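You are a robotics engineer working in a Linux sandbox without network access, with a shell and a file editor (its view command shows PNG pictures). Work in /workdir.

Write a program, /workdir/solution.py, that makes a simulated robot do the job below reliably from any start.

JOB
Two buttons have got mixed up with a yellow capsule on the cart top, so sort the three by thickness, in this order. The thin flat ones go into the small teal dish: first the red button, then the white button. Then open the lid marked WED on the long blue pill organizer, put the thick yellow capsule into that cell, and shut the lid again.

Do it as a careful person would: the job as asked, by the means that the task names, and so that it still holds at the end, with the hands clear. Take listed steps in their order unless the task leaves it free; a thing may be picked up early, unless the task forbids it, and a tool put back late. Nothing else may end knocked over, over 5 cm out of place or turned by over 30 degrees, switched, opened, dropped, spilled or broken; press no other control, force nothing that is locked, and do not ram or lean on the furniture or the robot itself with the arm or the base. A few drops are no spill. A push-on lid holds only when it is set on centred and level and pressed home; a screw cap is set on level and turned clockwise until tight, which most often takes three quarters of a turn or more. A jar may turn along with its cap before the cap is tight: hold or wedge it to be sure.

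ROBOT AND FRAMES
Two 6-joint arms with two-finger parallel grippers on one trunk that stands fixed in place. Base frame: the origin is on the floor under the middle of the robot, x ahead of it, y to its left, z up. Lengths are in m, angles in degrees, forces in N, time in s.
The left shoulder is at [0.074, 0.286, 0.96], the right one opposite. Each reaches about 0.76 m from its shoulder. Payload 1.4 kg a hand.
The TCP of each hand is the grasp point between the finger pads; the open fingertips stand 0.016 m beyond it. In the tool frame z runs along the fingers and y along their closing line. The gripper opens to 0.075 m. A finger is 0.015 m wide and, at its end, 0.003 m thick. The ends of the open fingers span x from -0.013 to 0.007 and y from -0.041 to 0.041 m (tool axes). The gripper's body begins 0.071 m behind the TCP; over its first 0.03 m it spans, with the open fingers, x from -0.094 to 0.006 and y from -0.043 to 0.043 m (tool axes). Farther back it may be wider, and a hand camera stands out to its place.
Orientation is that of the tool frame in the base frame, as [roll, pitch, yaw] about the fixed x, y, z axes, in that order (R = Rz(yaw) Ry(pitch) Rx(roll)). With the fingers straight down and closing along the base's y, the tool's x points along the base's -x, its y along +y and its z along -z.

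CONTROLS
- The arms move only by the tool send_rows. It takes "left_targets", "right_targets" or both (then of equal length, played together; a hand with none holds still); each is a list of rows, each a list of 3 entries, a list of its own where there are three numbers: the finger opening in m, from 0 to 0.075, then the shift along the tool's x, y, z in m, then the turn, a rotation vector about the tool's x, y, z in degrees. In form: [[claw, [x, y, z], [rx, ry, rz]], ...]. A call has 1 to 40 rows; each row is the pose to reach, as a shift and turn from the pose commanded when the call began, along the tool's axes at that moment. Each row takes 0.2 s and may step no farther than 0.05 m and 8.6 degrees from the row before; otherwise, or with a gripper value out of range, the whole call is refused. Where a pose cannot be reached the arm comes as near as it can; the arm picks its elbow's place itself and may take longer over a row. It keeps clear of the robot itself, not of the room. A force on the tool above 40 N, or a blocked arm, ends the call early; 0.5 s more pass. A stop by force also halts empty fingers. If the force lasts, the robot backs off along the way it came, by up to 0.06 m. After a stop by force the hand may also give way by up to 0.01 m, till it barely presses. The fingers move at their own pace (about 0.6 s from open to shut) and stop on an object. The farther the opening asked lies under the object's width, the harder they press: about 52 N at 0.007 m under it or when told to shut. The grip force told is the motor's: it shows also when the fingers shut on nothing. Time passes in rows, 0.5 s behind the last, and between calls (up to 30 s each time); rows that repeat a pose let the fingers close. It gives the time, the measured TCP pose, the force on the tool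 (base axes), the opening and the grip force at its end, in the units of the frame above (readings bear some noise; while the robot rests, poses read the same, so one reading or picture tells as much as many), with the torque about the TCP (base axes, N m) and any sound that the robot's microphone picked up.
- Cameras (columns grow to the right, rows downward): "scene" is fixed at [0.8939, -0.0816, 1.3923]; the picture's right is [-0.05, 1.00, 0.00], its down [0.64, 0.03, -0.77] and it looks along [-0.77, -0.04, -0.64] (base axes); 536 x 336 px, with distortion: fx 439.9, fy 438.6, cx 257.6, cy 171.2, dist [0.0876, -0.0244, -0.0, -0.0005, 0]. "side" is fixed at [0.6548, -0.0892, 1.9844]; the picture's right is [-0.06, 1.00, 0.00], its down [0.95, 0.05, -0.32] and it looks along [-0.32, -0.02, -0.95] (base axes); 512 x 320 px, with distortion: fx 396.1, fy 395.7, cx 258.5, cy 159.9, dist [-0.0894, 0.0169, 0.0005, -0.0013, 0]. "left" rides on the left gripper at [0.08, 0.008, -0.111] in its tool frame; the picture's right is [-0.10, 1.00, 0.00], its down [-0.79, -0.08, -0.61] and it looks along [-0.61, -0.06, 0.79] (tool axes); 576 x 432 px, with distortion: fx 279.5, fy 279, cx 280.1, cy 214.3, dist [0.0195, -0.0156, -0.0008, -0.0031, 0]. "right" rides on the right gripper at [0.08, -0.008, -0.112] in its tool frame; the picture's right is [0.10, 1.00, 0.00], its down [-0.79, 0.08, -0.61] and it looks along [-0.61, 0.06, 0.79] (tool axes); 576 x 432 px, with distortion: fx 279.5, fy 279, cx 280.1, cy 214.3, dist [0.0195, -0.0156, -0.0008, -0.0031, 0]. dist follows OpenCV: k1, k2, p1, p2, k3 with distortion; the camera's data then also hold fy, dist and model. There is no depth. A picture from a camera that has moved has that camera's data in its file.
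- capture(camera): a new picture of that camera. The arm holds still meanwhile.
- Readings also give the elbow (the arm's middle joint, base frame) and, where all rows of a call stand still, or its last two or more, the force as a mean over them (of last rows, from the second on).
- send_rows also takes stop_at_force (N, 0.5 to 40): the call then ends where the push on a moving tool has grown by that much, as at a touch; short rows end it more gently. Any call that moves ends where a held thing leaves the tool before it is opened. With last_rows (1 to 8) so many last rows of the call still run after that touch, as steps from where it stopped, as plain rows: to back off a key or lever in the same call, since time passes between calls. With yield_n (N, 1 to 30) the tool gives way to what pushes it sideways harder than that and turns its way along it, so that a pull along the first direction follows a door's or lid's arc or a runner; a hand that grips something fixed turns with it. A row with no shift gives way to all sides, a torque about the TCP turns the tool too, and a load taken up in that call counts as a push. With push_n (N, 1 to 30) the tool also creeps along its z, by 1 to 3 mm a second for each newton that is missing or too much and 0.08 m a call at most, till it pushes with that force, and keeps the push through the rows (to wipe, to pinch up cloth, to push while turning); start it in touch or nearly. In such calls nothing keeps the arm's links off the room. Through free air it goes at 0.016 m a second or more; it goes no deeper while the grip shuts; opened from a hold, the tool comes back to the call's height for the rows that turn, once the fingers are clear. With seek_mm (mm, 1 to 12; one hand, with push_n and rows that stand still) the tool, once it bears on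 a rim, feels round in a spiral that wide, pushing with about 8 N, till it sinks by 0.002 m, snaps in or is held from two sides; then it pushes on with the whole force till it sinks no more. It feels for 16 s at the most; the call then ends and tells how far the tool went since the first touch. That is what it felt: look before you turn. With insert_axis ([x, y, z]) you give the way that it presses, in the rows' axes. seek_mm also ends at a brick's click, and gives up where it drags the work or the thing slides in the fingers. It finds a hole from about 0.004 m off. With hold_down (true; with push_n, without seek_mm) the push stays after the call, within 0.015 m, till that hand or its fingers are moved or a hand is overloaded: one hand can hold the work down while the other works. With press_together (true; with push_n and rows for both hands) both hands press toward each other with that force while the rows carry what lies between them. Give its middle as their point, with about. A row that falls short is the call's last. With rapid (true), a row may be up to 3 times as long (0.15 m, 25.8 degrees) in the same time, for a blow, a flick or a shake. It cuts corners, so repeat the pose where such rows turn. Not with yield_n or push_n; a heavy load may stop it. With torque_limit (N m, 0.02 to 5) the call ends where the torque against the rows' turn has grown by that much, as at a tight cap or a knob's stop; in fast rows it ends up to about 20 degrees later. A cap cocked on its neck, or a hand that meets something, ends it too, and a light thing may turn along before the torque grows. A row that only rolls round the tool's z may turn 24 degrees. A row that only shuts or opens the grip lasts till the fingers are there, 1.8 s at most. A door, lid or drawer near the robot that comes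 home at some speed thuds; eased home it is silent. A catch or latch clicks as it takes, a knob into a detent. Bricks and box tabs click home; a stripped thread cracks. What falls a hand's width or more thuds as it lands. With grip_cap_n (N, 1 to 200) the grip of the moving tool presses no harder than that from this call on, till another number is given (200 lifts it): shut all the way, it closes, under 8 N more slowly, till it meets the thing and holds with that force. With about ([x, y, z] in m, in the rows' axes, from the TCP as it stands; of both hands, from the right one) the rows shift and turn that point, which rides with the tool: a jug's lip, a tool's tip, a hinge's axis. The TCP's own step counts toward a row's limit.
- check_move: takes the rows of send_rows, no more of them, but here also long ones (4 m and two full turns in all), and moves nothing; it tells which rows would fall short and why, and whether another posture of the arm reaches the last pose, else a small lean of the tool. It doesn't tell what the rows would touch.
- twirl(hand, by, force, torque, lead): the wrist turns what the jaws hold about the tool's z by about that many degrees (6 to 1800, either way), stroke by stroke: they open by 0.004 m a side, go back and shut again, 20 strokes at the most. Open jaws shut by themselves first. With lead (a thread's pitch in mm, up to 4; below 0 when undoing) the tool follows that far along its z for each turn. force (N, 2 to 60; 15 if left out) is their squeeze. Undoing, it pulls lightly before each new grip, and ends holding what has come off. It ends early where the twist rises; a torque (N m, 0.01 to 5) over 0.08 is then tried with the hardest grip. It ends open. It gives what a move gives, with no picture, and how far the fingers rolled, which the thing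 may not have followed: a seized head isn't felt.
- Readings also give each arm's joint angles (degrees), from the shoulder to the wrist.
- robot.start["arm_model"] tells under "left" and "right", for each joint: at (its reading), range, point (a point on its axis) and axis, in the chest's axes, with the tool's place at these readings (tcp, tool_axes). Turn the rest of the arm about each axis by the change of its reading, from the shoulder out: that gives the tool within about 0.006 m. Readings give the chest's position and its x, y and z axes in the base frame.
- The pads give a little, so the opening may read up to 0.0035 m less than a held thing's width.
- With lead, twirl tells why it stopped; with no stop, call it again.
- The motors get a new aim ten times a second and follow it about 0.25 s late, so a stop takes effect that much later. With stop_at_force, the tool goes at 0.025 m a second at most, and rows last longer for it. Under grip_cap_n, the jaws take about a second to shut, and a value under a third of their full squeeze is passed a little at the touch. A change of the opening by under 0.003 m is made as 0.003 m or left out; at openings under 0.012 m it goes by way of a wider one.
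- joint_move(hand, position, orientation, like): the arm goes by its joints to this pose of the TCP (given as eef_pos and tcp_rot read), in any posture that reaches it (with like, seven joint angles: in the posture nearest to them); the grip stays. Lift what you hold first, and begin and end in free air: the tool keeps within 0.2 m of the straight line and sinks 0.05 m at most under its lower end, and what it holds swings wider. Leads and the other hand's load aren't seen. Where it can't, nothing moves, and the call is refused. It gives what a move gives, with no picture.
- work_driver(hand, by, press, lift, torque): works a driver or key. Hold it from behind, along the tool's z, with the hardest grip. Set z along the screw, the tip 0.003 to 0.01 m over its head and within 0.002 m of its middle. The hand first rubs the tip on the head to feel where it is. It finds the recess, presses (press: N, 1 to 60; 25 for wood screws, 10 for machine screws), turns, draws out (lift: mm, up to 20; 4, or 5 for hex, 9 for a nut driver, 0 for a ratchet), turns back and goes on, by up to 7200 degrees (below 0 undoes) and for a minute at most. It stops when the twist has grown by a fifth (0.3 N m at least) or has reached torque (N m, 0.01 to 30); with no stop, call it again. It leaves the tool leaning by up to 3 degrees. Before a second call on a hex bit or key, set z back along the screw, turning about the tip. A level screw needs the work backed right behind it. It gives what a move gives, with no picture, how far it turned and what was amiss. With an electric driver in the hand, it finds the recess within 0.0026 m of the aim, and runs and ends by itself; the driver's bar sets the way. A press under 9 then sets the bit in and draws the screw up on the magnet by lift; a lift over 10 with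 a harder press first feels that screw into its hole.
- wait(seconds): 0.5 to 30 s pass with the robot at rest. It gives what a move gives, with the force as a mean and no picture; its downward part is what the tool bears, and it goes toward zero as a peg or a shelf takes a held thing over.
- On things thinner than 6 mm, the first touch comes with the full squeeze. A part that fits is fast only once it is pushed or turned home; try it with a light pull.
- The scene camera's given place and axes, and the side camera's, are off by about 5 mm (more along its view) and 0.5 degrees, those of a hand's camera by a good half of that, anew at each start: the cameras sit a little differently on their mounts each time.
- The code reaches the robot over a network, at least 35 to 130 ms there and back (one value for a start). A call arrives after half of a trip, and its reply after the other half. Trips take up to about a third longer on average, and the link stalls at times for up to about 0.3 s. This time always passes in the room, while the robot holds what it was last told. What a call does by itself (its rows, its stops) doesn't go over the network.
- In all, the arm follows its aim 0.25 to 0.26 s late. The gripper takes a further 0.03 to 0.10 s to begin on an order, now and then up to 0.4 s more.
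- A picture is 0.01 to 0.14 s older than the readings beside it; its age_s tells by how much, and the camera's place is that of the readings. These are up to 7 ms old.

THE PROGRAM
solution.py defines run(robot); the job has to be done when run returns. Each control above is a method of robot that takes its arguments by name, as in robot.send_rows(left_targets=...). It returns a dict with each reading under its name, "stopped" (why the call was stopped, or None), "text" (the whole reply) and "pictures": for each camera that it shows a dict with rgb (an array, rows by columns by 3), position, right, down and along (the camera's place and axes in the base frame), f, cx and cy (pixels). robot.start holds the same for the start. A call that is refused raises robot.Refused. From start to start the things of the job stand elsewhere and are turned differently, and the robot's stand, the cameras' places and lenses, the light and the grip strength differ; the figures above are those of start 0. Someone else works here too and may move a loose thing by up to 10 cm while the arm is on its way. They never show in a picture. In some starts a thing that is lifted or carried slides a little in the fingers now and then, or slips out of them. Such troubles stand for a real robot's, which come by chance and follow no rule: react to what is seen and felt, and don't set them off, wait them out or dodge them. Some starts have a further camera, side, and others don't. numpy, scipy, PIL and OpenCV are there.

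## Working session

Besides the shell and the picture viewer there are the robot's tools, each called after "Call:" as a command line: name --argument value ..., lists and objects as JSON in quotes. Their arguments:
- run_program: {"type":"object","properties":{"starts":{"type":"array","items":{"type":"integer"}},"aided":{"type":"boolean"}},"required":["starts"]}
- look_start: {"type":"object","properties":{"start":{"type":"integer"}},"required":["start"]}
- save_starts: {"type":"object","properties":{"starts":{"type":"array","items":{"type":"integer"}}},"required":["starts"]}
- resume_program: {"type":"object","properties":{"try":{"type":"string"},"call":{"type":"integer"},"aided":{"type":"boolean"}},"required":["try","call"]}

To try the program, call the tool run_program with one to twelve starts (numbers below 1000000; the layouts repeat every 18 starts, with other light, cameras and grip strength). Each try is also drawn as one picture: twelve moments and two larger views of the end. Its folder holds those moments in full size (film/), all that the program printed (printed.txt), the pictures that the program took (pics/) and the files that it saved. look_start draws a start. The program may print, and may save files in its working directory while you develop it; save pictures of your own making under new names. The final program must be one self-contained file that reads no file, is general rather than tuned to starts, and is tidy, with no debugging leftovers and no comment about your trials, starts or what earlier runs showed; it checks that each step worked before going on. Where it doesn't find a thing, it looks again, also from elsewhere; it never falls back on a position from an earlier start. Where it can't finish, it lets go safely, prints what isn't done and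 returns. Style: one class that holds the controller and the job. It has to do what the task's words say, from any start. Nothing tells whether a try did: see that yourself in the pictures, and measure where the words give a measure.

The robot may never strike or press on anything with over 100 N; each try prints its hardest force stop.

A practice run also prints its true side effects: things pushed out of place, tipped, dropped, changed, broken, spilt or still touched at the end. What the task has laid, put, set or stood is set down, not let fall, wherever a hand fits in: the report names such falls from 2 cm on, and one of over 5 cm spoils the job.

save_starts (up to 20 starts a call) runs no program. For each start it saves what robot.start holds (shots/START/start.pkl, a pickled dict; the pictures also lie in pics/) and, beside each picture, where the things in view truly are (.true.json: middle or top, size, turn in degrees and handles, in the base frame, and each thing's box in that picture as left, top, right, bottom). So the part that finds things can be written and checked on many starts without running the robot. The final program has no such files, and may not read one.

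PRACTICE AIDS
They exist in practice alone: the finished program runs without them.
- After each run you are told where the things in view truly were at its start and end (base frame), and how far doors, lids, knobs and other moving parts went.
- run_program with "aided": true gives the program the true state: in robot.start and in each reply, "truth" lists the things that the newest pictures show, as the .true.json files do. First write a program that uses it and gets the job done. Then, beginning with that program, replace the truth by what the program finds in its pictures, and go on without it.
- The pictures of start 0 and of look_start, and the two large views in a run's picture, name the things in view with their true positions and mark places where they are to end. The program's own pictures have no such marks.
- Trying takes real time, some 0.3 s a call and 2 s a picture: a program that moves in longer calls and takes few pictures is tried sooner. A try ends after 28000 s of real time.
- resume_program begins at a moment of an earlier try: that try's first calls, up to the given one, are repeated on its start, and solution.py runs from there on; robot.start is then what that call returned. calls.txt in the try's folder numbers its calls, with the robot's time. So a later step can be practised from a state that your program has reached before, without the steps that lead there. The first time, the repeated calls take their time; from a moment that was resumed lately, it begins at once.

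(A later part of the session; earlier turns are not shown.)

View /workdir/view/a.png

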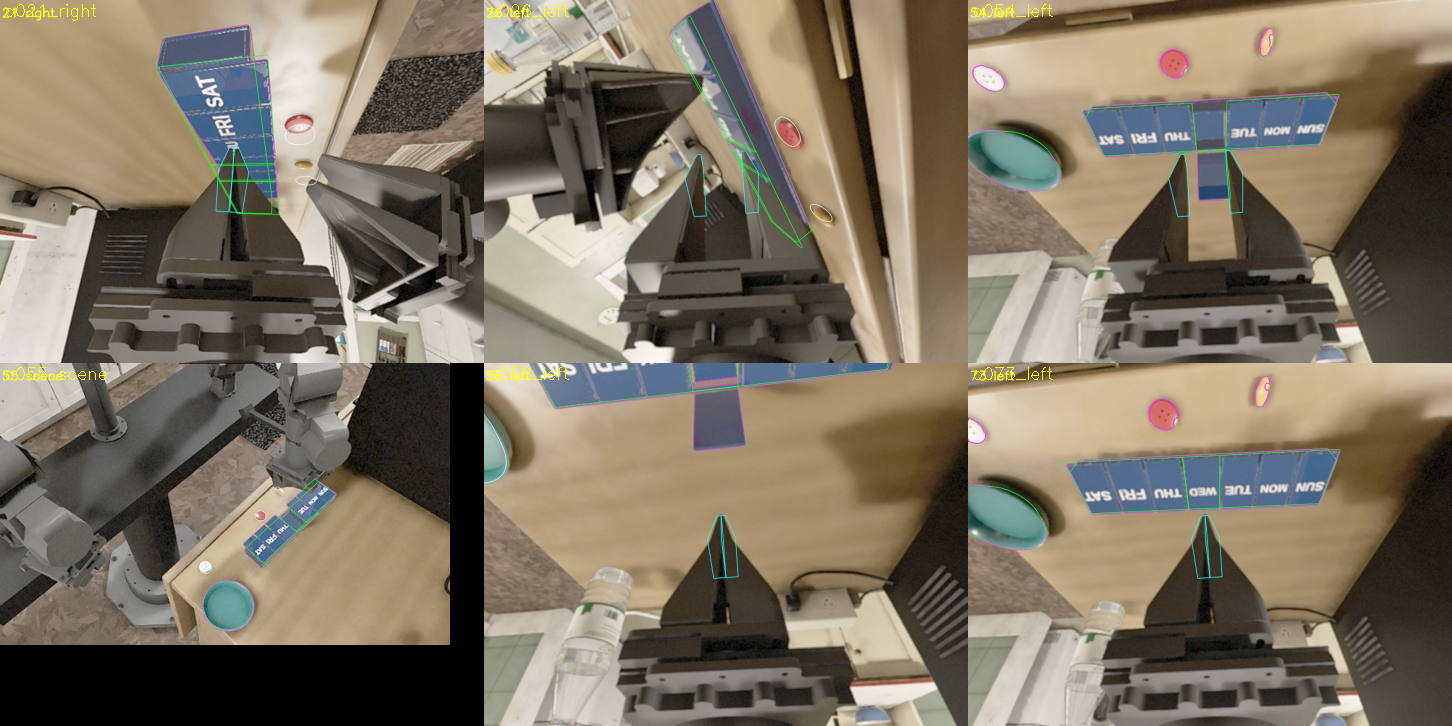

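```bash
cd /workdir && ls && wc -l src/*.py exp/e10.py && cat build.sh && cat src/a_head.py src/a_init.py
```

```text
build.sh
cal0.pkl
cmp.py
draw.py
exp
fit.py
m.py
mont.py
pics
rp.py
runs
sc.py
sc2.py
sc3.py
shots
solution.py
src
start0
t.py
t2.py
t3.py
t4.py
t5.py
t6.py
tools_sum.py
tr.py
tv.py
view
  250 src/a_head.py
   33 src/a_init.py
  330 src/b_vision.py
  125 src/c_motion.py
  106 src/d_plan.py
  113 src/dev.py
  200 src/e_job.py
   69 exp/e10.py
 1226 total
#!/bin/sh
# build.sh [tail files]: concatenates the parts into solution.py
cd /workdir; cat src/a_head.py src/a_init.py src/b_vision.py src/c_motion.py $(ls src/d_*.py src/e_*.py 2>/dev/null) "$@" > solution.py; python3 -c "import ast;ast.parse(open('solution.py').read())"
"""Put two buttons into a dish and a capsule into the WED cell of a pill organizer.

The arms' readings are off by millimetres and degrees, so every picture is used twice: the
outlines of the known shapes tell where the things are, and also where the camera truly is.
Lengths are in metres and angles in degrees.
"""
from functools import lru_cache
from itertools import product
from types import SimpleNamespace

import cv2
import numpy as np
from scipy import ndimage
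from scipy.optimize import least_squares
from scipy.spatial.transform import Rotation

HANDS = ("left", "right")
SIDE = {"left": 1, "right": -1}
RED, WHITE, CAPSULE, DISH, ORGANIZER = "red button", "white button", "capsule", "dish", "organizer"
SMALL = (RED, WHITE, CAPSULE)
DAYS = ("SUN", "MON", "TUE", "WED", "THU", "FRI", "SAT")
UP = np.array([0.0, 0.0, 1.0])

# The organizer's frame: origin under its middle, x toward the hinges, y along the row of cells.
BODY = np.array([0.025, 0.126, 0.024])
CELL_PITCH, CELL_FLOOR = 0.0357, 0.004
LID_LENGTH, LID_WIDTH, LID_TOP = 0.0613, 0.034, 0.0256
HINGE_X, HINGE_Z = 0.0255, 0.025
BUTTON_RADIUS, BUTTON_HEIGHT = 0.0126, 0.003
CAPSULE_RADII = np.array([0.012, 0.005, 0.005])
DISH_RADIUS, DISH_FOOT, DISH_HEIGHT, DISH_FLOOR = 0.0502, 0.034, 0.0202, 0.006

# A finger's sections: place along the tool's z, its two edges in x, and its thickness.
FINGER = ((0.016, -0.0057, 0.0052, 0.0026), (-0.006, -0.028, 0.0037, 0.0079),
          (-0.024, -0.045, 0.005, 0.013), (-0.054, -0.075, 0.006, 0.023), (-0.071, -0.094, 0.006, 0.023))
FINGER_END = FINGER[0][0]
TIP = np.array([0.0, 0.0, FINGER_END])
OPEN = 0.075
JOINT_LAG = np.array([0.1, 0.55, 0.4, 0.2, 0.2, 0.2])
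ELBOW, LEAST_BEND = 2, 30.0
JOINT_STIFFNESS = np.array([1.4, 1.4, 1.4, 0.35, 0.2, 0.2])


def turn(axis, degrees):
    return Rotation.from_euler(axis, degrees, degrees=True).as_matrix()


def from_vector(degrees):
    return cv2.Rodrigues(np.radians(np.asarray(degrees, float)))[0]


def to_vector(matrix):
    return Rotation.from_matrix(matrix).as_rotvec(degrees=True)


def hand_axes(yaw, lean, roll=0.0):
    """Tool axes with the fingers leant from straight down toward a heading, then rolled."""
    return turn("z", yaw) @ turn("y", 180 - lean) @ turn("z", roll)


def between(start, end, step, swing, least=1):
    """Poses after one pose up to another, in steps of at most this length and this turn."""
    shift, spin = end[0] - start[0], to_vector(end[1] @ start[1].T)
    count = max(int(max(np.linalg.norm(shift) / step, np.linalg.norm(spin) / swing)) + 1, least)
    return [(start[0] + shift * k / count, from_vector(spin * k / count) @ start[1]) for k in range(1, count + 1)]


def box(xs, ys, zs):
    return np.array(list(product(xs, ys, zs)), float)


def ring(radius, height, count=32):
    angle = np.arange(count) * 2 * np.pi / count
    return np.c_[radius * np.cos(angle), radius * np.sin(angle), np.full(count, height)]


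def ellipsoid(radii):
    slices = [ring(np.sin(a), np.cos(a), 20) for a in np.linspace(0.05, np.pi - 0.05, 15)]
    return np.concatenate(slices)[:, ::-1] * radii


SOLIDS = {
    RED: np.r_[ring(BUTTON_RADIUS, 0), ring(BUTTON_RADIUS, BUTTON_HEIGHT)],
    WHITE: np.r_[ring(BUTTON_RADIUS, 0), ring(BUTTON_RADIUS, BUTTON_HEIGHT)],
    CAPSULE: ellipsoid(CAPSULE_RADII) + CAPSULE_RADII[2] * UP,
    DISH: np.r_[ring(DISH_FOOT, 0, 48), ring(DISH_RADIUS, DISH_HEIGHT, 48)],
}
LINES = [np.ones((1, 27), np.uint8), np.ones((27, 1), np.uint8), np.eye(21, dtype=np.uint8),
         np.eye(21, dtype=np.uint8)[::-1].copy()]


def organizer_solids(cell_y, lid_angle):
    """The body, the shut lids on either side of a cell, and that cell's lid."""
    front, end = HINGE_X - LID_LENGTH, 3 * CELL_PITCH + LID_WIDTH / 2
    lid = box((-LID_LENGTH, 0), (cell_y - LID_WIDTH / 2, cell_y + LID_WIDTH / 2),
              (BODY[2] - HINGE_Z, LID_TOP - HINGE_Z))
    solids = [box((-BODY[0], BODY[0]), (-BODY[1], BODY[1]), (0, BODY[2])),
              lid @ turn("y", lid_angle).T + [HINGE_X, 0, HINGE_Z]]
    for side in (-1, 1):
        solids.append(box((front, HINGE_X), (cell_y + side * LID_WIDTH / 2, side * end),
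                          (BODY[2], LID_TOP)))
    return solids


def finger_solids(gap, sections):
    return [np.concatenate([box((far, near), (side * gap / 2, side * (gap / 2 + thick)), (z,))
                            for z, far, near, thick in sections]) for side in (-1, 1)]


@lru_cache
def hand_points(gap):
    """Points that outline the gripper, its camera and the wrist, in the tool's frame."""
    sections = np.array(FINGER)[::-1]
    points = []
    for z in np.arange(FINGER_END, sections[0, 0], -0.005):
        far, near, thick = (np.interp(z, sections[:, 0], sections[:, k]) for k in (1, 2, 3))
        points.append(box(np.linspace(far, near, 4), np.outer((-1, 1), (gap / 2, gap / 2 + thick)).ravel(), (z,)))
    points.append(box(np.linspace(-0.094, 0.02, 7), np.linspace(-0.048, 0.048, 7), (-0.071, -0.088, -0.105)))
    points.append(box((0.055, 0.08, 0.105), np.linspace(-0.028, 0.028, 4), np.linspace(-0.098, -0.145, 4)))
    points += [ring(radius, z, 12) for radius, z in ((0.04, -0.13), (0.04, -0.16), (0.06, -0.2))]
    return np.concatenate(points)


def tip_pose(point, axes, tip=TIP):
    """The pose that brings a point of the tool, by default between the fingertips, to a place."""
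    return point - axes @ tip, axes


def shifted(pose, shift):
    return pose[0] + shift, pose[1]


def box_distance(points, low, high):
    beyond = np.maximum(low - points, points - high)
    return np.linalg.norm(np.maximum(beyond, 0), axis=1) + np.minimum(beyond.max(1), 0)


def silhouette(solid, position, axes):
    local = (solid - position) @ axes
    flat = local[:, :2] / np.maximum(local[:, 2:], 0.01)
    return flat[cv2.convexHull(flat.astype(np.float32), returnPoints=False).ravel()]


def outline_error(rays, solids, position, axes):
    """Signed distance of image points, at unit focal length, from the solids' joint outline."""
    error = np.full(len(rays), np.inf)
    for solid in solids:
        hull = silhouette(solid, position, axes)
        edge = np.roll(hull, -1, 0) - hull
        normal = np.c_[edge[:, 1], -edge[:, 0]] / np.linalg.norm(edge, axis=1)[:, None]
        error = np.minimum(error, (rays @ normal.T - (normal * hull).sum(1)).max(1))
    return error


def soften(error, scale):
    """Residuals whose squares add up to a Cauchy loss."""
    return np.sign(error) * scale * np.sqrt(np.log1p((error / scale) ** 2))


def trace(mask, score, backdrop, reach=2.5):
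    """Subpixel points on the rim of a mask, where a trusted backdrop lies outside of it."""
    contours = cv2.findContours(mask.astype(np.uint8), cv2.RETR_EXTERNAL, cv2.CHAIN_APPROX_NONE)[0]
    if not contours:
        return np.zeros((0, 2))
    rim = np.concatenate(contours).reshape(-1, 2)
    smooth = cv2.GaussianBlur(mask.astype(np.float32), (0, 0), 1.5)
    normal = -np.c_[cv2.Sobel(smooth, -1, 1, 0)[rim[:, 1], rim[:, 0]],
                    cv2.Sobel(smooth, -1, 0, 1)[rim[:, 1], rim[:, 0]]]
    normal /= np.linalg.norm(normal, axis=1)[:, None] + 1e-9
    steps = np.linspace(-reach, reach + 1, 15)
    across = rim[:, None] + normal[:, None] * steps[:, None]
    value = ndimage.map_coordinates(score, [across[..., 1], across[..., 0]], order=1, mode="nearest")
    inside, outside = value[:, :2].mean(1), value[:, -2:].mean(1)
    share = np.clip((value - outside[:, None]) / (inside - outside + 1e-9)[:, None], 0, 1)
    offset = steps[0] + ((share[:, 1:] + share[:, :-1]) / 2 * np.diff(steps)).sum(1)
    beyond = rim + normal * (reach + 1.5)
    trusted = ndimage.map_coordinates(backdrop.astype(np.uint8), beyond.T[::-1], order=0) > 0
    return (rim + normal * offset[:, None])[trusted & (inside > outside) & normal.any(1)]


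def to_rays(view, pixels):
    if len(pixels) == 0:
        return np.zeros((0, 2))
    pixels = np.array(pixels, float).reshape(-1, 1, 2)
    return cv2.undistortPoints(pixels, view.matrix, view.dist).reshape(-1, 2)


def evidence(view, rim, mask):
    """Rays through the rim of a thing, and a few through its inside."""
    inside = np.argwhere(ndimage.binary_erosion(mask))[:, ::-1]
    return to_rays(view, rim), to_rays(view, inside[::len(inside) // 40 + 1])


def misfit(view, seen, solids, position, axes):
    """Pixels by which a rim lies off the solids' outline, and by which an inside lies beyond it."""
    error = outline_error(np.concatenate(seen), solids, position, axes) * view.focal
    return error[:len(seen[0])], np.maximum(error[len(seen[0]):], 0)


def to_pixels(view, points):
    """Where points of the room show in a view; far outside it if they can't be seen."""
    local = (np.asarray(points, float) - view.position) @ view.axes
    x, y = np.moveaxis(local[..., :2] / np.maximum(local[..., 2:], 1e-3), -1, 0)
    k1, k2, p1, p2, k3 = view.dist
    r2 = x * x + y * y
    gain = 1 + r2 * (k1 + r2 * (k2 + r2 * k3))
    bent = np.stack([x * gain + 2 * p1 * x * y + p2 * (r2 + 2 * x * x),
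                     y * gain + 2 * p2 * x * y + p1 * (r2 + 2 * y * y)], -1)
    pixels = bent * np.diag(view.matrix)[:2] + view.matrix[:2, 2]
    return np.where((r2 < 2.5)[..., None], pixels, -1e4)


def on_level(view, rays, height):
    """Where rays meet a level plane; very far off if they pass above it."""
    way = np.c_[rays, np.ones(len(rays))] @ view.axes.T
    return view.position + way * ((height - view.position[2]) / np.minimum(way[:, 2:], -1e-4))


def sample(view, image, points):
    """An image's values at a two-dimensional array of points of the room."""
    pixels = to_pixels(view, points).astype(np.float32)
    return cv2.remap(image.astype(np.float32), pixels[..., 0], pixels[..., 1], cv2.INTER_LINEAR)


def grid(xs, ys, height):
    return np.stack(np.broadcast_arrays(xs[:, None], ys[None, :], height), -1)


def colours(rgb):
    """Masks of the colours that matter, and for each thing a score that is high on it."""
    red, green, blue = np.moveaxis(rgb, -1, 0)
    r, g, b = np.moveaxis(cv2.GaussianBlur(rgb, (0, 0), 0.8), -1, 0)
    total = r + g + b + 15
    masks = {
        "wood": ((r - b) / total > 0.05) & (r > 20) & (g > 0.5 * r) & (g < 1.05 * r) & (g > b),
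        "bluish": (b - g) / total > -0.012,
        ORGANIZER: ((b - r) / total > 0.08) & ((b - g) / total > 0.06),
        DISH: ((g - r) / total > 0.07) & ((b - g) / total < 0.05) & (b > 0.65 * g),
        RED: ((r - g) / total > 0.24) & ((g - b) / total < 0.1),
    }
    near_wood = masks["wood"] & (cv2.blur(masks[ORGANIZER].astype(np.float32), (121, 121)) > 0.001)
    warmth = np.median(((r + g) / 2 / (b + 1))[near_wood]) if near_wood.any() else 2.0
    scores = {
        ORGANIZER: blue - red,
        DISH: green + blue - 2 * red,
        RED: red - 2 * green + blue,
        WHITE: rgb.min(2) - 0.8 / warmth * rgb.max(2),
        CAPSULE: (red + green) / 2 - 0.75 * warmth * blue,
    }
    return masks, scores

class PillSorter:
    """The controller and the job."""

    def __init__(self, robot):
        self.robot = robot
        self.reading = dict(robot.start)
        self.arms = {hand: self.make_arm(hand) for hand in HANDS}
        self.error = {camera: np.zeros(6) for camera in robot.start["pictures"]}
        self.aligned = set()
        self.top = self.reading["chest position"][2] - 0.15
        self.things = {}
        self.cell_y, self.lid_angle = 0.0, 0.0
        self.free_to = -np.inf
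        self.hand = None

    def make_arm(self, hand):
        model, picture = self.reading["arm_model"][hand], self.reading["pictures"][hand]
        joints = [k for k, axis in enumerate(model["axis"]) if any(axis)]
        chest, chest_axes = np.array(self.reading["chest position"]), np.array(self.reading["chest axes"])
        position, tool = self.read_pose(hand)
        place = tool.T @ (picture["position"] - position)
        axes = tool.T @ np.array([picture["right"], picture["down"], picture["along"]]).T
        return SimpleNamespace(
            joints=joints, angles=np.array(model["at"])[joints], limits=np.array(model["range"])[joints],
            points=np.array(model["point"])[joints] @ chest_axes + chest,
            axes=np.array(model["axis"])[joints] @ chest_axes, tcp=position, tool=tool,
            camera_given=place, camera_place=place, camera_axes=Rotation.from_matrix(axes).as_matrix(),
            calibrated=False, parked=False, gap=min(self.reading[hand + "_finger_gap"], OPEN), aim=(position, tool),
            lead=np.array([-JOINT_LAG, JOINT_LAG]), rising=np.zeros(len(joints), int))

    def read_pose(self, hand):
        return np.array(self.reading[hand + "_eef_pos"]), turn("xyz", self.reading[hand + "_tcp_rot"])
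```

```bash
cd /workdir && cat src/b_vision.py
```

```text
    # ---- Seeing ----

    def make_view(self, camera, picture):
        """A picture with its colours sorted and its camera where it is believed to be."""
        axes = np.array([picture["right"], picture["down"], picture["along"]], float).T
        view = SimpleNamespace(
            camera=camera, rgb=picture["rgb"].astype(np.float32), focal=picture["f"],
            matrix=np.array([[picture["f"], 0, picture["cx"]],
                             [0, picture.get("fy", picture["f"]), picture["cy"]], [0, 0, 1]], float),
            dist=np.array(picture.get("dist", np.zeros(5)), float),
            read_axes=Rotation.from_matrix(axes).as_matrix(),
            pivot=np.array(picture["position"], float), tool=np.eye(3), error=self.error[camera],
            found={}, anchored=False)
        if camera in HANDS:
            arm = self.arms[camera]
            view.tool = view.read_axes @ arm.camera_axes.T
            view.pivot = view.pivot - view.tool @ arm.camera_given
        view.masks, view.scores = colours(view.rgb)
        view.clear = ~self.own_fingers(view)
        view.position, view.axes = self.camera_pose(view, self.error[camera])
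        return view

    def own_fingers(self, view):
        """A generous mask of the gripper in its own camera's picture."""
        mask = np.zeros(view.rgb.shape[:2], np.uint8)
        if view.camera not in HANDS:
            return mask > 0
        arm, gap = self.arms[view.camera], self.reading[view.camera + "_finger_gap"]
        lens = SimpleNamespace(matrix=view.matrix, dist=view.dist, position=arm.camera_place, axes=arm.camera_axes)
        parts = finger_solids(gap, FINGER[:2]) + finger_solids(gap, FINGER[1:])
        for part in parts + [box((-0.094, 0.0), (-0.06, 0.06), (-0.071, -0.09))]:
            cv2.fillConvexPoly(mask, cv2.convexHull(to_pixels(lens, part).astype(np.int32)), 1)
        margin = 5 if arm.calibrated else 21
        return cv2.dilate(mask, np.ones((margin, margin))) > 0

    def camera_pose(self, view, error):
        """The camera's pose if its readings are off by this shift (mm) and turn."""
        tilt = from_vector(error[3:])
        lever = view.tool @ self.arms[view.camera].camera_place if view.camera in HANDS else np.zeros(3)
        return view.pivot + error[:3] / 1000 + tilt @ lever, tilt @ view.read_axes

    def floor_under(self, name, place):
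        return self.top + (DISH_FLOOR if name in SMALL and self.in_dish(place) else 0.0)

    def in_dish(self, place):
        return DISH in self.things and np.hypot(*(place[:2] - self.things[DISH][:2])) < 0.042

    def solids(self, name, place, floor):
        """A thing's convex parts at a place (x, y, yaw)."""
        parts = organizer_solids(self.cell_y, self.lid_angle) if name == ORGANIZER else [SOLIDS[name]]
        spin = from_vector(place[2] * UP)
        return [part @ spin.T + [place[0], place[1], floor] for part in parts]

    def blobs(self, view, name, least_area):
        """Masks of the patches of a thing's colour that could lie within reach, largest first."""
        count, labels, stats, middles = cv2.connectedComponentsWithStats(view.masks[name].astype(np.uint8))
        spots = on_level(view, to_rays(view, middles), self.top)
        return [labels == k for k in np.argsort(-stats[:, cv2.CC_STAT_AREA])
                if k and stats[k, cv2.CC_STAT_AREA] >= least_area
                and 0.2 < spots[k, 0] < 0.8 and abs(spots[k, 1]) < 0.55]

    def fit_alone(self, view, name, seen, guess, freedom):
        """Fit one thing to what is seen of it. Its size may differ by the freedom, as if it lay
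        at another height. Gives its place, that size, the rim's misfit and the fit's cost."""
        floor = self.floor_under(name, guess)

        def errors(values):
            middle = np.array([values[0] / 1000, values[1] / 1000, floor])
            solids = [middle + (solid - middle) * (1 + values[3] / 100)
                      for solid in self.solids(name, [middle[0], middle[1], values[2]], floor)]
            return misfit(view, seen, solids, view.position, view.axes)

        def residuals(values, width):
            return np.r_[soften(np.concatenate(errors(values)), width),
                         values[3] / (100 * freedom), (values[2] - guess[2]) / 100]

        values = np.r_[guess[:2] * 1000, guess[2], 0.0]
        for width in (20.0, 1.5):
            fit = least_squares(residuals, values, args=(width,), xtol=1e-5, ftol=1e-4, max_nfev=25)
            values = fit.x
        error, along = np.abs(errors(values)[0]), np.r_[8 * turn("z", values[2])[:2, 1], 0, 0]
        slid = np.minimum(np.abs(errors(values + along)[0]), np.abs(errors(values - along)[0]))
        return SimpleNamespace(place=np.r_[values[:2] / 1000, values[2]], size=1 + values[3] / 100, seen=seen,
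                               error=error, cost=fit.cost, at_ends=((error < 1.5) & (slid > 2)).sum())

    def perimeter(self, view, name, place):
        solid = np.concatenate(self.solids(name, place, self.floor_under(name, place)))
        hull = silhouette(solid, view.position, view.axes)
        return np.linalg.norm(np.roll(hull, 1, 0) - hull, axis=1).sum() * view.focal

    def trace_organizer(self, view):
        """What is seen of the organizer, and its blue pixels as points at the height of its lids."""
        blobs = self.blobs(view, ORGANIZER, 120)
        if not blobs:
            return None, None
        spots = [on_level(view, to_rays(view, np.argwhere(b)[::5, ::-1]), self.top + 0.02)[:, :2]
                 for b in blobs]
        near = [k for k, s in enumerate(spots) if np.hypot(*(s.mean(0) - spots[0].mean(0))) < 0.25]
        core = np.any([blobs[k] for k in near], 0)
        reach = 0.025 * view.focal / np.linalg.norm(view.position - [*spots[0].mean(0), self.top])
        walls = view.masks["bluish"] & view.clear & ~view.masks[DISH] & ~view.masks[RED]
        walls &= ndimage.distance_transform_edt(~core) < reach
        mask = ndimage.binary_propagation(core, mask=core | ndimage.binary_opening(walls))
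        rim = trace(mask, view.scores[ORGANIZER], view.masks["wood"] & view.clear)[::2]
        if len(rim) < 40:
            return None, None
        return evidence(view, rim, core), np.concatenate([spots[k] for k in near])

    def find_organizer(self, view):
        """Fit the organizer from where it last was, or anew if that is clearly better."""
        seen, spots = self.trace_organizer(view)
        if not seen:
            return None
        corners = cv2.boxPoints(cv2.minAreaRect(spots.astype(np.float32)))
        side = max(corners[1] - corners[0], corners[2] - corners[1], key=np.linalg.norm)
        guess = np.r_[corners.mean(0), np.degrees(np.arctan2(side[1], side[0])) % 180 - 90]
        fit = self.fit_alone(view, ORGANIZER, seen, guess, 0.01)
        if ORGANIZER in self.things:
            unmoved = self.fit_alone(view, ORGANIZER, seen, self.things[ORGANIZER], 0.01)
            fit = unmoved if unmoved.cost < 1.1 * fit.cost + 10 else fit
        view.anchored = fit.at_ends > 8
        if not view.anchored:
            if ORGANIZER not in self.things:
                return None
            fit.place = self.things[ORGANIZER]
        return fit if np.percentile(fit.error, 70) < 4 else None

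    def find_dish(self, view):
        blobs = self.blobs(view, DISH, 150)
        if not blobs:
            return None
        rim = trace(blobs[0], view.scores[DISH], view.masks["wood"] & view.clear)[::2]
        if len(rim) < 15:
            return None
        seen = evidence(view, rim, blobs[0])
        guess = np.r_[on_level(view, seen[1], self.top + DISH_HEIGHT).mean(0)[:2], 0]
        fit = self.fit_alone(view, DISH, seen, guess, 0.02)
        share = 2 * (fit.error < 2).sum() / self.perimeter(view, DISH, fit.place)
        return fit if share > 0.3 and abs(fit.size - 1) < 0.15 else None

    def spots_that_stand_out(self, view, name, score):
        """Points on the cart top where a thing's score peaks, with the scores in and around each."""
        middle = self.things[ORGANIZER]
        xs = np.arange(middle[0] - 0.24, middle[0] + 0.22, 0.0015)
        ys = np.arange(middle[1] - 0.45, middle[1] + 0.35, 0.0015)
        points = grid(xs, ys, self.top + 0.004)
        flat = cv2.GaussianBlur(sample(view, np.maximum(score, -15), points), (0, 0), 1.2)
        span = 13 if name == CAPSULE else 23
        around = np.max([cv2.morphologyEx(flat, cv2.MORPH_OPEN, line) for line in LINES], 0)
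        allowed = view.masks[RED] if name == RED else ~(view.masks[RED] | view.masks[ORGANIZER])
        lids = cv2.morphologyEx(view.masks[ORGANIZER].astype(np.uint8), cv2.MORPH_CLOSE, np.ones((9, 9)))
        rise = cv2.GaussianBlur(flat - around, (0, 0), span / 9)
        rise *= sample(view, allowed & (lids == 0), points) > 0.5
        peaks = np.argwhere((rise == ndimage.maximum_filter(rise, span)) & (rise > 8))
        peaks = sorted(map(tuple, peaks), key=lambda p: -rise[p])[:8]
        return [(points[p], flat[p], around[p]) for p in peaks]

    def find_small(self, view, name):
        """Look for a small thing by its colour's strength, and by its share, which shadows leave alone."""
        strength = cv2.GaussianBlur(view.scores[name], (0, 0), 0.8)
        share = 180 * strength / (cv2.GaussianBlur(view.rgb.max(2), (0, 0), 0.8) + 35)
        for smooth in (strength, share) if name == CAPSULE else (share, strength):
            fits = [self.fit_small(view, name, smooth, *spot) for spot in self.spots_that_stand_out(view, name, smooth)]
            if any(fits):
                return max(filter(None, fits), key=lambda fit: fit.merit)
        return None

    def fit_small(self, view, name, smooth, point, inside, outside):
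        """The fit to a spot's outline, if that has the colour, size and shape of a small thing."""
        column, row = np.round(to_pixels(view, point)).astype(int)
        radius = 0.0125 * view.focal / ((point - view.position) @ view.axes[:, 2])
        window = np.zeros(smooth.shape, np.uint8)
        cv2.circle(window, (int(column), int(row)), int(2.2 * radius + 3), 1, -1)
        mask = ndimage.binary_fill_holes((smooth > (inside + outside) / 2) & (window > 0))
        labels = cv2.connectedComponents(mask.astype(np.uint8), connectivity=4)[1]
        label = ndimage.map_coordinates(labels, [[row], [column]], order=0)[0]
        mask = labels == label
        if not label or not self.has_colour(name, view.rgb[mask].mean(0)):
            return None
        rim = trace(mask, view.scores[name], view.masks["wood"] | view.masks[DISH], np.clip(radius / 7, 1.5, 2.5))
        if len(rim) < 10:
            return None
        spots = on_level(view, to_rays(view, np.argwhere(mask)[:, ::-1]), point[2])[:, :2]
        lengthwise = np.linalg.eigh(np.cov(spots.T))[1][:, 1]
        guess = np.r_[spots.mean(0), np.degrees(np.arctan2(lengthwise[1], lengthwise[0]))]
        fit = self.fit_alone(view, name, evidence(view, rim, mask), guess, 0.03)
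        good = fit.error < 0.6 + radius / 40
        share = min(1.0, 1.1 * good.sum() / self.perimeter(view, name, fit.place))
        fit.merit = (inside - outside) * share * good.mean()
        view.debug.append((name, fit.place, fit.size, share, good.mean(), inside - outside))
        return fit if share > 0.42 and good.mean() > 0.6 and abs(fit.size - 1) < 0.15 else None

    @staticmethod
    def has_colour(name, rgb):
        red, green, blue = rgb
        if name == WHITE:
            return rgb.min() > 0.62 * rgb.max() and rgb.min() > 40
        if name == CAPSULE:
            return 0.52 * red < green < 1.05 * red and blue < 0.62 * green
        return green < 0.55 * red

    def adjust(self, view, found, doubt):
        """Fit the camera's error and the found things' places together to their outlines.
        A thing far from where it was last seen counts as moved."""
        floors = [self.floor_under(name, fit.place) for name, fit in found.items()]
        scale = np.array([1000, 1000, 1])
        before = self.error[view.camera]

        def residuals(values, width):
            position, axes = self.camera_pose(view, values[:6])
            parts = [(values[:6] - before) / np.repeat(doubt, 3)]
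            for (name, fit), floor, place in zip(found.items(), floors, values[6:].reshape(-1, 3)):
                error = misfit(view, fit.seen, self.solids(name, place / scale, floor), position, axes)
                trust = {ORGANIZER: 15, CAPSULE: 1.5}.get(name, 4)
                parts.append(soften(np.concatenate(error), width) * trust / np.sqrt(len(error[0])))
                shift = place - self.things.get(name, fit.place) * scale
                parts.append(soften(shift[:2] / 3, 2 * width) * (name in self.things))
                if name == ORGANIZER:
                    parts.append([soften(shift[2], 1.5), 0.0 if view.anchored else 10 * shift[1]])
                else:
                    parts.append([(place[2] - fit.place[2]) / 100])
            return np.concatenate(parts)

        values = np.r_[view.error, np.concatenate([fit.place * scale for fit in found.values()])]
        for width in (4.0, 0.8):
            values = least_squares(residuals, values, args=(width,), xtol=1e-5, ftol=1e-4, max_nfev=20).x
        view.error = values[:6]
        view.position, view.axes = self.camera_pose(view, view.error)
        for fit, place in zip(found.values(), values[6:].reshape(-1, 3)):
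            fit.place = place / scale

    def measure(self, view, names):
        """Update the camera's error and the places of the big things and these small ones."""
        view.debug = []
        doubt = (3.0, 1.0) if view.camera in self.aligned else (10.0, 4.0)
        if view.camera not in HANDS:
            doubt = (4.0, 0.4)
        found = {ORGANIZER: self.find_organizer(view), DISH: self.find_dish(view)}
        found = {name: fit for name, fit in found.items() if fit}
        if found:
            self.adjust(view, found, doubt)
        if ORGANIZER in found:
            self.things.setdefault(ORGANIZER, found[ORGANIZER].place)
            self.aligned.add(view.camera)
        if ORGANIZER in self.things:
            found.update({name: fit for name in names if (fit := self.find_small(view, name))})
        if found:
            self.adjust(view, found, doubt)
        self.error[view.camera], view.found = view.error, found
        self.things.update({name: fit.place for name, fit in found.items()})
        if ORGANIZER in found:
            self.measure_room(view)
        return view

    def align(self, view):
        """Correct a hand camera's error across the organizer, from so near that its ends may be
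        hidden. Tells whether the organizer still is where it was."""
        seen, before = self.trace_organizer(view)[0], view.error
        if not seen:
            return True
        solids = self.solids(ORGANIZER, self.things[ORGANIZER], self.top)

        def residuals(error, width):
            pixels = np.concatenate(misfit(view, seen, solids, *self.camera_pose(view, error)))
            return np.r_[soften(pixels, width) * 15 / np.sqrt(len(seen[0])),
                         (error - before) / [2.0, 0.3, 2.0, 0.7, 0.7, 0.7]]

        for width in (8.0, 0.8):
            view.error = least_squares(residuals, view.error, args=(width,), max_nfev=20).x
        view.position, view.axes = self.camera_pose(view, view.error)
        error = np.abs(misfit(view, seen, solids, view.position, view.axes)[0])
        view.aligndebug = seen, np.median(error), view.error - before
        if np.median(error) > 2 or np.abs((view.error - before) / np.repeat([12, 5], 3)).max() > 1:
            return False
        self.error[view.camera] = view.error
        return True

    def measure_room(self, view):
        """Note how far to the left the cart top is seen to be bare. Mirrored wood looks darker."""
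        x, y, _ = self.things[ORGANIZER]
        ys = y + np.arange(0, 0.43, 0.003)
        wood = sample(view, view.masks["wood"] * view.rgb[..., 0], grid(x + np.arange(0, 0.14, 0.005), ys, self.top))
        bare = (wood > 0.72 * np.percentile(wood[:, ys < y + BODY[1]], 85)).mean(0) > 0.2
        self.free_to = max(self.free_to, ys[np.argmin(np.r_[(bare | (ys < y + BODY[1] + 0.01))[:-1], False])])

    def measure_top(self, view):
        """Take the cart top's height from how long the organizer looks."""
        fit = self.find_organizer(view)
        if fit:
            size = self.fit_alone(view, ORGANIZER, fit.seen, fit.place, 1.0).size
            self.top = view.position[2] - (view.position[2] - self.top) / size

    def calibrate_camera(self, view):
        """Find the hand camera's true place on the hand from the open fingertips' outlines."""
        arm = self.arms[view.camera]
        tips = finger_solids(arm.gap, FINGER[:2])
        red, _, blue = np.moveaxis(view.rgb, -1, 0)
        lit = 2 * red - blue
        tool = SimpleNamespace(matrix=view.matrix, dist=view.dist, position=arm.camera_place, axes=arm.camera_axes)
        outlines = []
        for tip in tips:
            end, root = to_pixels(tool, [tip[:4].mean(0), tip[4:].mean(0)])
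            window = np.zeros(lit.shape, np.uint8)
            cv2.circle(window, tuple(int(v) for v in end), 55, 1, -1)
            smooth = cv2.GaussianBlur(lit, (0, 0), 0.8)
            level = np.percentile(smooth[window > 0], [4, 60])
            mask = (smooth < level @ [0.6, 0.4]) & ~view.masks[ORGANIZER] & ~view.masks[DISH] & (window > 0)
            labels = cv2.connectedComponents(cv2.morphologyEx(mask.astype(np.uint8), cv2.MORPH_OPEN, np.ones((2, 2))))[1]
            under = labels[int(root[1]), int(root[0]) - 12:int(root[0]) + 13]
            if not under.any():
                return
            mask = mask & ndimage.binary_dilation(labels == np.bincount(under[under > 0]).argmax())
            rim = trace(mask, -lit, view.masks["wood"] & (smooth > level.mean()))
            rim = rim[np.linalg.norm(rim - end, axis=1) < 45]
            if len(rim) < 40:
                return
            outlines.append(rim[rim[:, 1] < rim[:, 1].min() + 28])
        rays = [to_rays(view, rim) for rim in outlines]

        def errors(shift):
            return [outline_error(r, [tip], arm.camera_given + shift / 1000, arm.camera_axes) * view.focal
                    for r, tip in zip(rays, tips)]

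        shift = np.zeros(3)
        for width in (8.0, 0.8):
            shift = least_squares(lambda s: np.r_[soften(np.concatenate(errors(s)), width), s / 5], shift).x
        view.tipdebug = (shift, [(len(e), (np.abs(e) < 1).mean()) for e in errors(shift)], rays)
        if all((np.abs(e) < 1).sum() > 42 for e in errors(shift)) and np.abs(shift).max() < 12:
            arm.camera_place, arm.calibrated = arm.camera_given + shift / 1000, True
```

```bash
cd /workdir && cat src/c_motion.py src/d_plan.py
```

```text
    # ---- Moving ----

    def forward(self, hand, angles):
        """The tool's pose as it would be read at these joint angles, and its Jacobian."""
        arm = self.arms[hand]
        spin, shift, points, axes = np.eye(3), np.zeros(3), [], []
        for point, axis, change in zip(arm.points, arm.axes, angles - arm.angles):
            points.append(spin @ point + shift)
            axes.append(spin @ axis)
            step = from_vector(axis * change)
            shift, spin = shift + spin @ (point - step @ point), spin @ step
        position = spin @ arm.tcp + shift
        return position, spin @ arm.tool, np.c_[np.cross(axes, position - np.array(points)), axes].T

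    def inverse(self, hand, pose, angles):
        """Joint angles within the limits that come nearest to a pose, its position first."""
        low, high = (self.arms[hand].limits + [1.5, -1.5]).T
        weight = np.repeat([1.0, 0.1], 3)
        for _ in range(40):
            position, tool, jacobian = self.forward(hand, angles)
            miss = weight * np.r_[pose[0] - position, cv2.Rodrigues(pose[1] @ tool.T)[0].ravel()]
            jacobian = weight[:, None] * jacobian
            for _ in range(2):
                step = np.degrees(np.linalg.solve(jacobian.T @ jacobian + 1e-5 * np.eye(6), jacobian.T @ miss))
                jacobian = jacobian * ~((angles <= low) & (step < 0) | (angles >= high) & (step > 0))
            angles = np.clip(angles + step / max(1.0, np.abs(step).max() / 15), low, high)
            if np.abs(step).max() < 0.005:
                break
        return angles

    def joint_angles(self, hand):
        angles = np.array(self.reading[hand + "_joint angles"])[self.arms[hand].joints]
        return self.inverse(hand, self.read_pose(hand), angles)

    def pose(self, hand):
        """Where the tool truly is, as far as the pictures have told."""
        position, tool = self.read_pose(hand)
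        return position + self.error[hand][:3] / 1000, from_vector(self.error[hand][3:]) @ tool

    def as_read(self, hand, pose):
        return pose[0] - self.error[hand][:3] / 1000, from_vector(-self.error[hand][3:]) @ pose[1]

    def send(self, hand, aims, **options):
        """Command a hand through these poses. Tells whether it went all the way."""
        arm = self.arms[hand]
        for first in range(0, len(aims), 40):
            batch, (position, tool) = aims[first:first + 40], arm.aim
            rows = [[arm.gap, (tool.T @ (p - position)).tolist(), to_vector(tool.T @ r).tolist()] for p, r in batch]
            reply = self.robot.send_rows(**{hand + "_targets": rows}, **options)
            self.reading.update(reply)
            if reply["stopped"] or "out of reach" in reply["text"]:
                for halted in HANDS if reply["stopped"] else [hand]:
                    self.arms[halted].aim = self.read_pose(halted)
                return False
            arm.aim = batch[-1]
        return True

    def glide(self, hand, poses, speed=0.1, touching=False):
        """Move along straight lines through true poses. Each joint is led by as much as it
        trails in its direction, which is learnt anew from every move through free air."""
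        arm = self.arms[hand]
        here, way = self.read_pose(hand), [self.joint_angles(hand)]
        for goal in (self.as_read(hand, pose) for pose in poses):
            for pose in between(here, goal, 0.2 * speed, 6.0):
                angles = self.inverse(hand, pose, way[-1])
                way += list(np.linspace(way[-1], angles, int(np.abs(angles - way[-1])[:4].max() / 4) + 2)[1:])
            here = goal
        aims = [arm.aim]
        for before, angles in zip(way, way[1:]):
            arm.rising = np.where(np.abs(angles - before) > 0.1, angles > before, arm.rising)
            led = np.clip(angles + np.choose(arm.rising, arm.lead), *(arm.limits + [0.5, -0.5]).T)
            aims += between(aims[-1], self.forward(hand, led)[:2], 0.045, 8.0)
        last = aims.pop()
        aims += [between(aims[-1], last, 1.0, 360.0, 4)[2]] + [last] * 4
        if not self.send(hand, aims[1:]):
            return False
        if not touching:
            lead = np.clip(led - self.joint_angles(hand), -1.6, 1.6)
            arm.lead[arm.rising, np.arange(6)] = lead
            arm.lead[1 - arm.rising, np.arange(6)] = np.where(
                arm.rising, np.minimum(arm.lead[0], lead), np.maximum(arm.lead[1], lead))
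        return True

    def settle(self, hand, pose, within=0.0008, speed=0.05):
        """Bring the tool onto a true pose in free air."""
        for _ in range(4):
            if not self.glide(hand, [pose], speed):
                return False
            if np.linalg.norm(self.pose(hand)[0] - pose[0]) < within:
                return True
        return np.linalg.norm(self.pose(hand)[0] - pose[0]) < within + 0.003

    def grip(self, hand, gap, force=20.0):
        arm = self.arms[hand]
        arm.gap = gap
        self.send(hand, [arm.aim] * 3, grip_cap_n=force)

    def look(self, camera, names=SMALL):
        view = self.make_view(camera, self.robot.capture(camera=camera)["pictures"][camera])
        if camera in HANDS and not self.arms[camera].calibrated:
            self.calibrate_camera(view)
            view.position, view.axes = self.camera_pose(view, view.error)
        return self.measure(view, names)

    def glance(self, hand):
        return self.align(self.make_view(hand, self.robot.capture(camera=hand)["pictures"][hand]))

    def tip(self, hand, tip=TIP):
        position, tool = self.pose(hand)
        return position + tool @ tip

    def on_organizer(self, point):
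        """A point of the organizer's frame in the room."""
        x, y, yaw = self.things[ORGANIZER]
        return turn("z", yaw) @ point + [x, y, self.top]

    def bear(self, hand, force):
        """Press on what the tool touches, by leading each soft joint as this force needs."""
        arm = self.arms[hand]
        angles = self.joint_angles(hand)
        torque = self.forward(hand, angles)[2][:3].T @ force
        led = angles + np.choose(torque > 0, arm.lead) * np.tanh(np.abs(torque) / 0.2) + torque / JOINT_STIFFNESS
        pose = self.forward(hand, np.clip(led, *(arm.limits + [0.5, -0.5]).T))[:2]
        return self.send(hand, between(arm.aim, pose, 0.004, 2.0) + [pose])

    # ---- Planning ----

    def reach(self, hand, pose):
        """Joint angles for a true pose, and the degrees that they have to spare (below 0: out of reach)."""
        arm, (position, tool) = self.arms[hand], self.as_read(hand, pose)
        angles = self.inverse(hand, (position, tool), np.r_[arm.angles[:-1], 0.0])
        reached = self.forward(hand, angles)
        miss = 1000 * np.linalg.norm(reached[0] - position) + np.linalg.norm(to_vector(reached[1] @ tool.T))
        return angles, min(np.abs(angles[:, None] - arm.limits).min(), angles[ELBOW] - LEAST_BEND) - miss

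    def clearance(self, pose, gap, ignored):
        """How far a hand keeps from the things, and its body from the cart top."""
        points = hand_points(gap) @ pose[1].T + pose[0]
        room = [points[hand_points(gap)[:, 2] < -0.03, 2] - self.top]
        for name, place in self.things.items():
            if name in ignored:
                continue
            local = (points - [*place[:2], self.floor_under(name, place)]) @ from_vector(place[2] * UP)
            if name == ORGANIZER:
                on_lid = (local - [HINGE_X, self.cell_y, HINGE_Z]) @ turn("y", self.lid_angle)
                room.append(box_distance(local, [HINGE_X - LID_LENGTH, -BODY[1], -1], [*BODY[:2], LID_TOP]))
                room.append(box_distance(on_lid, [-LID_LENGTH, -LID_WIDTH / 2, 0], [0, LID_WIDTH / 2, 0]))
            elif name == DISH:
                upright = np.c_[np.hypot(local[:, 0], local[:, 1]), local[:, 2]]
                room.append(box_distance(upright, [DISH_FOOT + 0.006, -1], [DISH_RADIUS, DISH_HEIGHT]))
            else:
                room.append(box_distance(local, np.r_[SOLIDS[name].min(0)[:2], -1], SOLIDS[name].max(0)))
        return min(distances.min() for distances in room)

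    def crowding(self, pose, gap):
        """How far a hand comes into the zone around whatever stands on the left of the cart top."""
        if ORGANIZER not in self.things:
            return 0.0
        points = hand_points(gap) @ pose[1].T + pose[0]
        outside = np.c_[self.things[ORGANIZER][0] - 0.1 - points[:, 0], self.free_to - points[:, 1]]
        return max(0.055 - box_distance(outside, -np.inf, 0.0).min(), 0.0)

    def choose(self, hand, options, ignored=(), spare=8.0):
        """The option whose pose the hand reaches with the most room and at the least cost."""
        for option in options:
            option.room = self.clearance(option.pose, option.gap, ignored)
            option.merit = 1000 * min(option.room, 0.012) - 250 * self.crowding(option.pose, option.gap) - option.cost
        best = None
        for option in sorted(options, key=lambda o: -o.merit):
            if option.room < -0.002 or best and option.merit <= best.merit:
                continue
            left_over = self.reach(hand, option.pose)[1]
            option.merit -= max(spare - left_over, 0)
            option.left_over = left_over
            if left_over > 2 and (not best or option.merit > best.merit):
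                best = option
        return best

    def travel(self, hand, goal, height=0.05, ignored=()):
        """Go up, across and down to a true pose, by the lowest way that keeps clear."""
        start, first, last = self.pose(hand), self.joint_angles(hand), self.reach(hand, goal)[0]
        tilt, gap = from_vector(self.error[hand][3:]), self.arms[hand].gap
        shares = np.linspace(0, 1, 13)
        spins = [tilt @ self.forward(hand, first + share * (last - first))[1] for share in shares]
        tips = [pose[0] + pose[1] @ TIP for pose in (start, goal)]
        best, best_merit = None, -np.inf
        for rise, pull in product((0, 0.02, 0.05, 0.08), (0, 0.04, 0.08)):
            way = tips[0] + np.outer(shares, tips[1] - tips[0]) - np.outer(np.sin(np.pi * shares), [pull, 0, 0])
            way[:, 2] = np.maximum(way[:, 2], self.top + height + rise)
            poses = [tip_pose(*pair) for pair in zip(way, spins)]
            rooms = [min(self.clearance(p, gap, ignored), 0.012) - 0.25 * self.crowding(p, gap) for p in poses]
            merit = sum(rooms) - 0.1 * rise - 0.15 * pull
            if merit > best_merit:
                best, best_merit = poses, merit
        return self.glide(hand, best + [goal], 0.12)

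    def plan_grasp(self, hand, name):
        """A pose with the fingertips on the cart top on either side of a small thing."""
        x, y, yaw = self.things[name]
        point = np.array([x, y, self.floor_under(name, self.things[name])])
        headings = [(heading, 0) for heading in range(-150, 151, 15)]
        if name == CAPSULE:
            headings = [((yaw + skew + flip + 180) % 360 - 180, skew)
                        for skew in (0, -12, 12, -24, 24, -36, 36) for flip in (0, 180)]
        gaps = (0.034, 0.024) if name == CAPSULE else (0.046, 0.036)
        return self.choose(hand, [
            SimpleNamespace(hand=hand, gap=gap, heading=heading, lean=lean,
                            pose=tip_pose(point, hand_axes(heading, lean)),
                            cost=0.15 * abs(lean - 12) + 0.02 * abs(heading) + 0.006 * skew ** 2 + 2 * (gap < gaps[0]))
            for (heading, skew), lean, gap in product(headings, (-6, 3, 12, 20, 28, 36), gaps)], ignored=[name])

    def plan_drop(self, grasp):
        """A pose with the fingertips on the dish's floor, beside what lies there already."""
        middle = np.r_[self.things[DISH][:2], self.top + DISH_FLOOR]
        return self.choose(grasp.hand, [
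            SimpleNamespace(gap=0.034, offset=(offset := turn("z", heading) @ [ahead, 0, 0]),
                            pose=tip_pose(middle + offset, hand_axes(heading, lean)),
                            cost=0.25 * abs(lean - grasp.lean) + 0.02 * abs(heading - grasp.heading)
                            + 1000 * sum(max(0.029 - np.hypot(*(place - middle - offset)[:2]), 0)
                                         for name, place in self.things.items() if name in SMALL))
            for heading, lean, ahead in product(range(-60, 91, 15), (3, 12, 20, 28, 36, 44), (-0.015, 0.015))])

    def plan_on_organizer(self, hand, point, gap, poses, ignored=(ORGANIZER,), spare=8.0, tip=TIP):
        """Tool axes for work at a point of the organizer, out of (heading, lean, roll, cost)."""
        place, yaw = self.on_organizer(point), self.things[ORGANIZER][2]
        best = self.choose(hand, [
            SimpleNamespace(gap=gap, pose=tip_pose(place, hand_axes(yaw + heading, lean, roll), tip), cost=cost,
                            choice=(heading, lean))
            for heading, lean, roll, cost in poses], ignored, spare)
        return best
```

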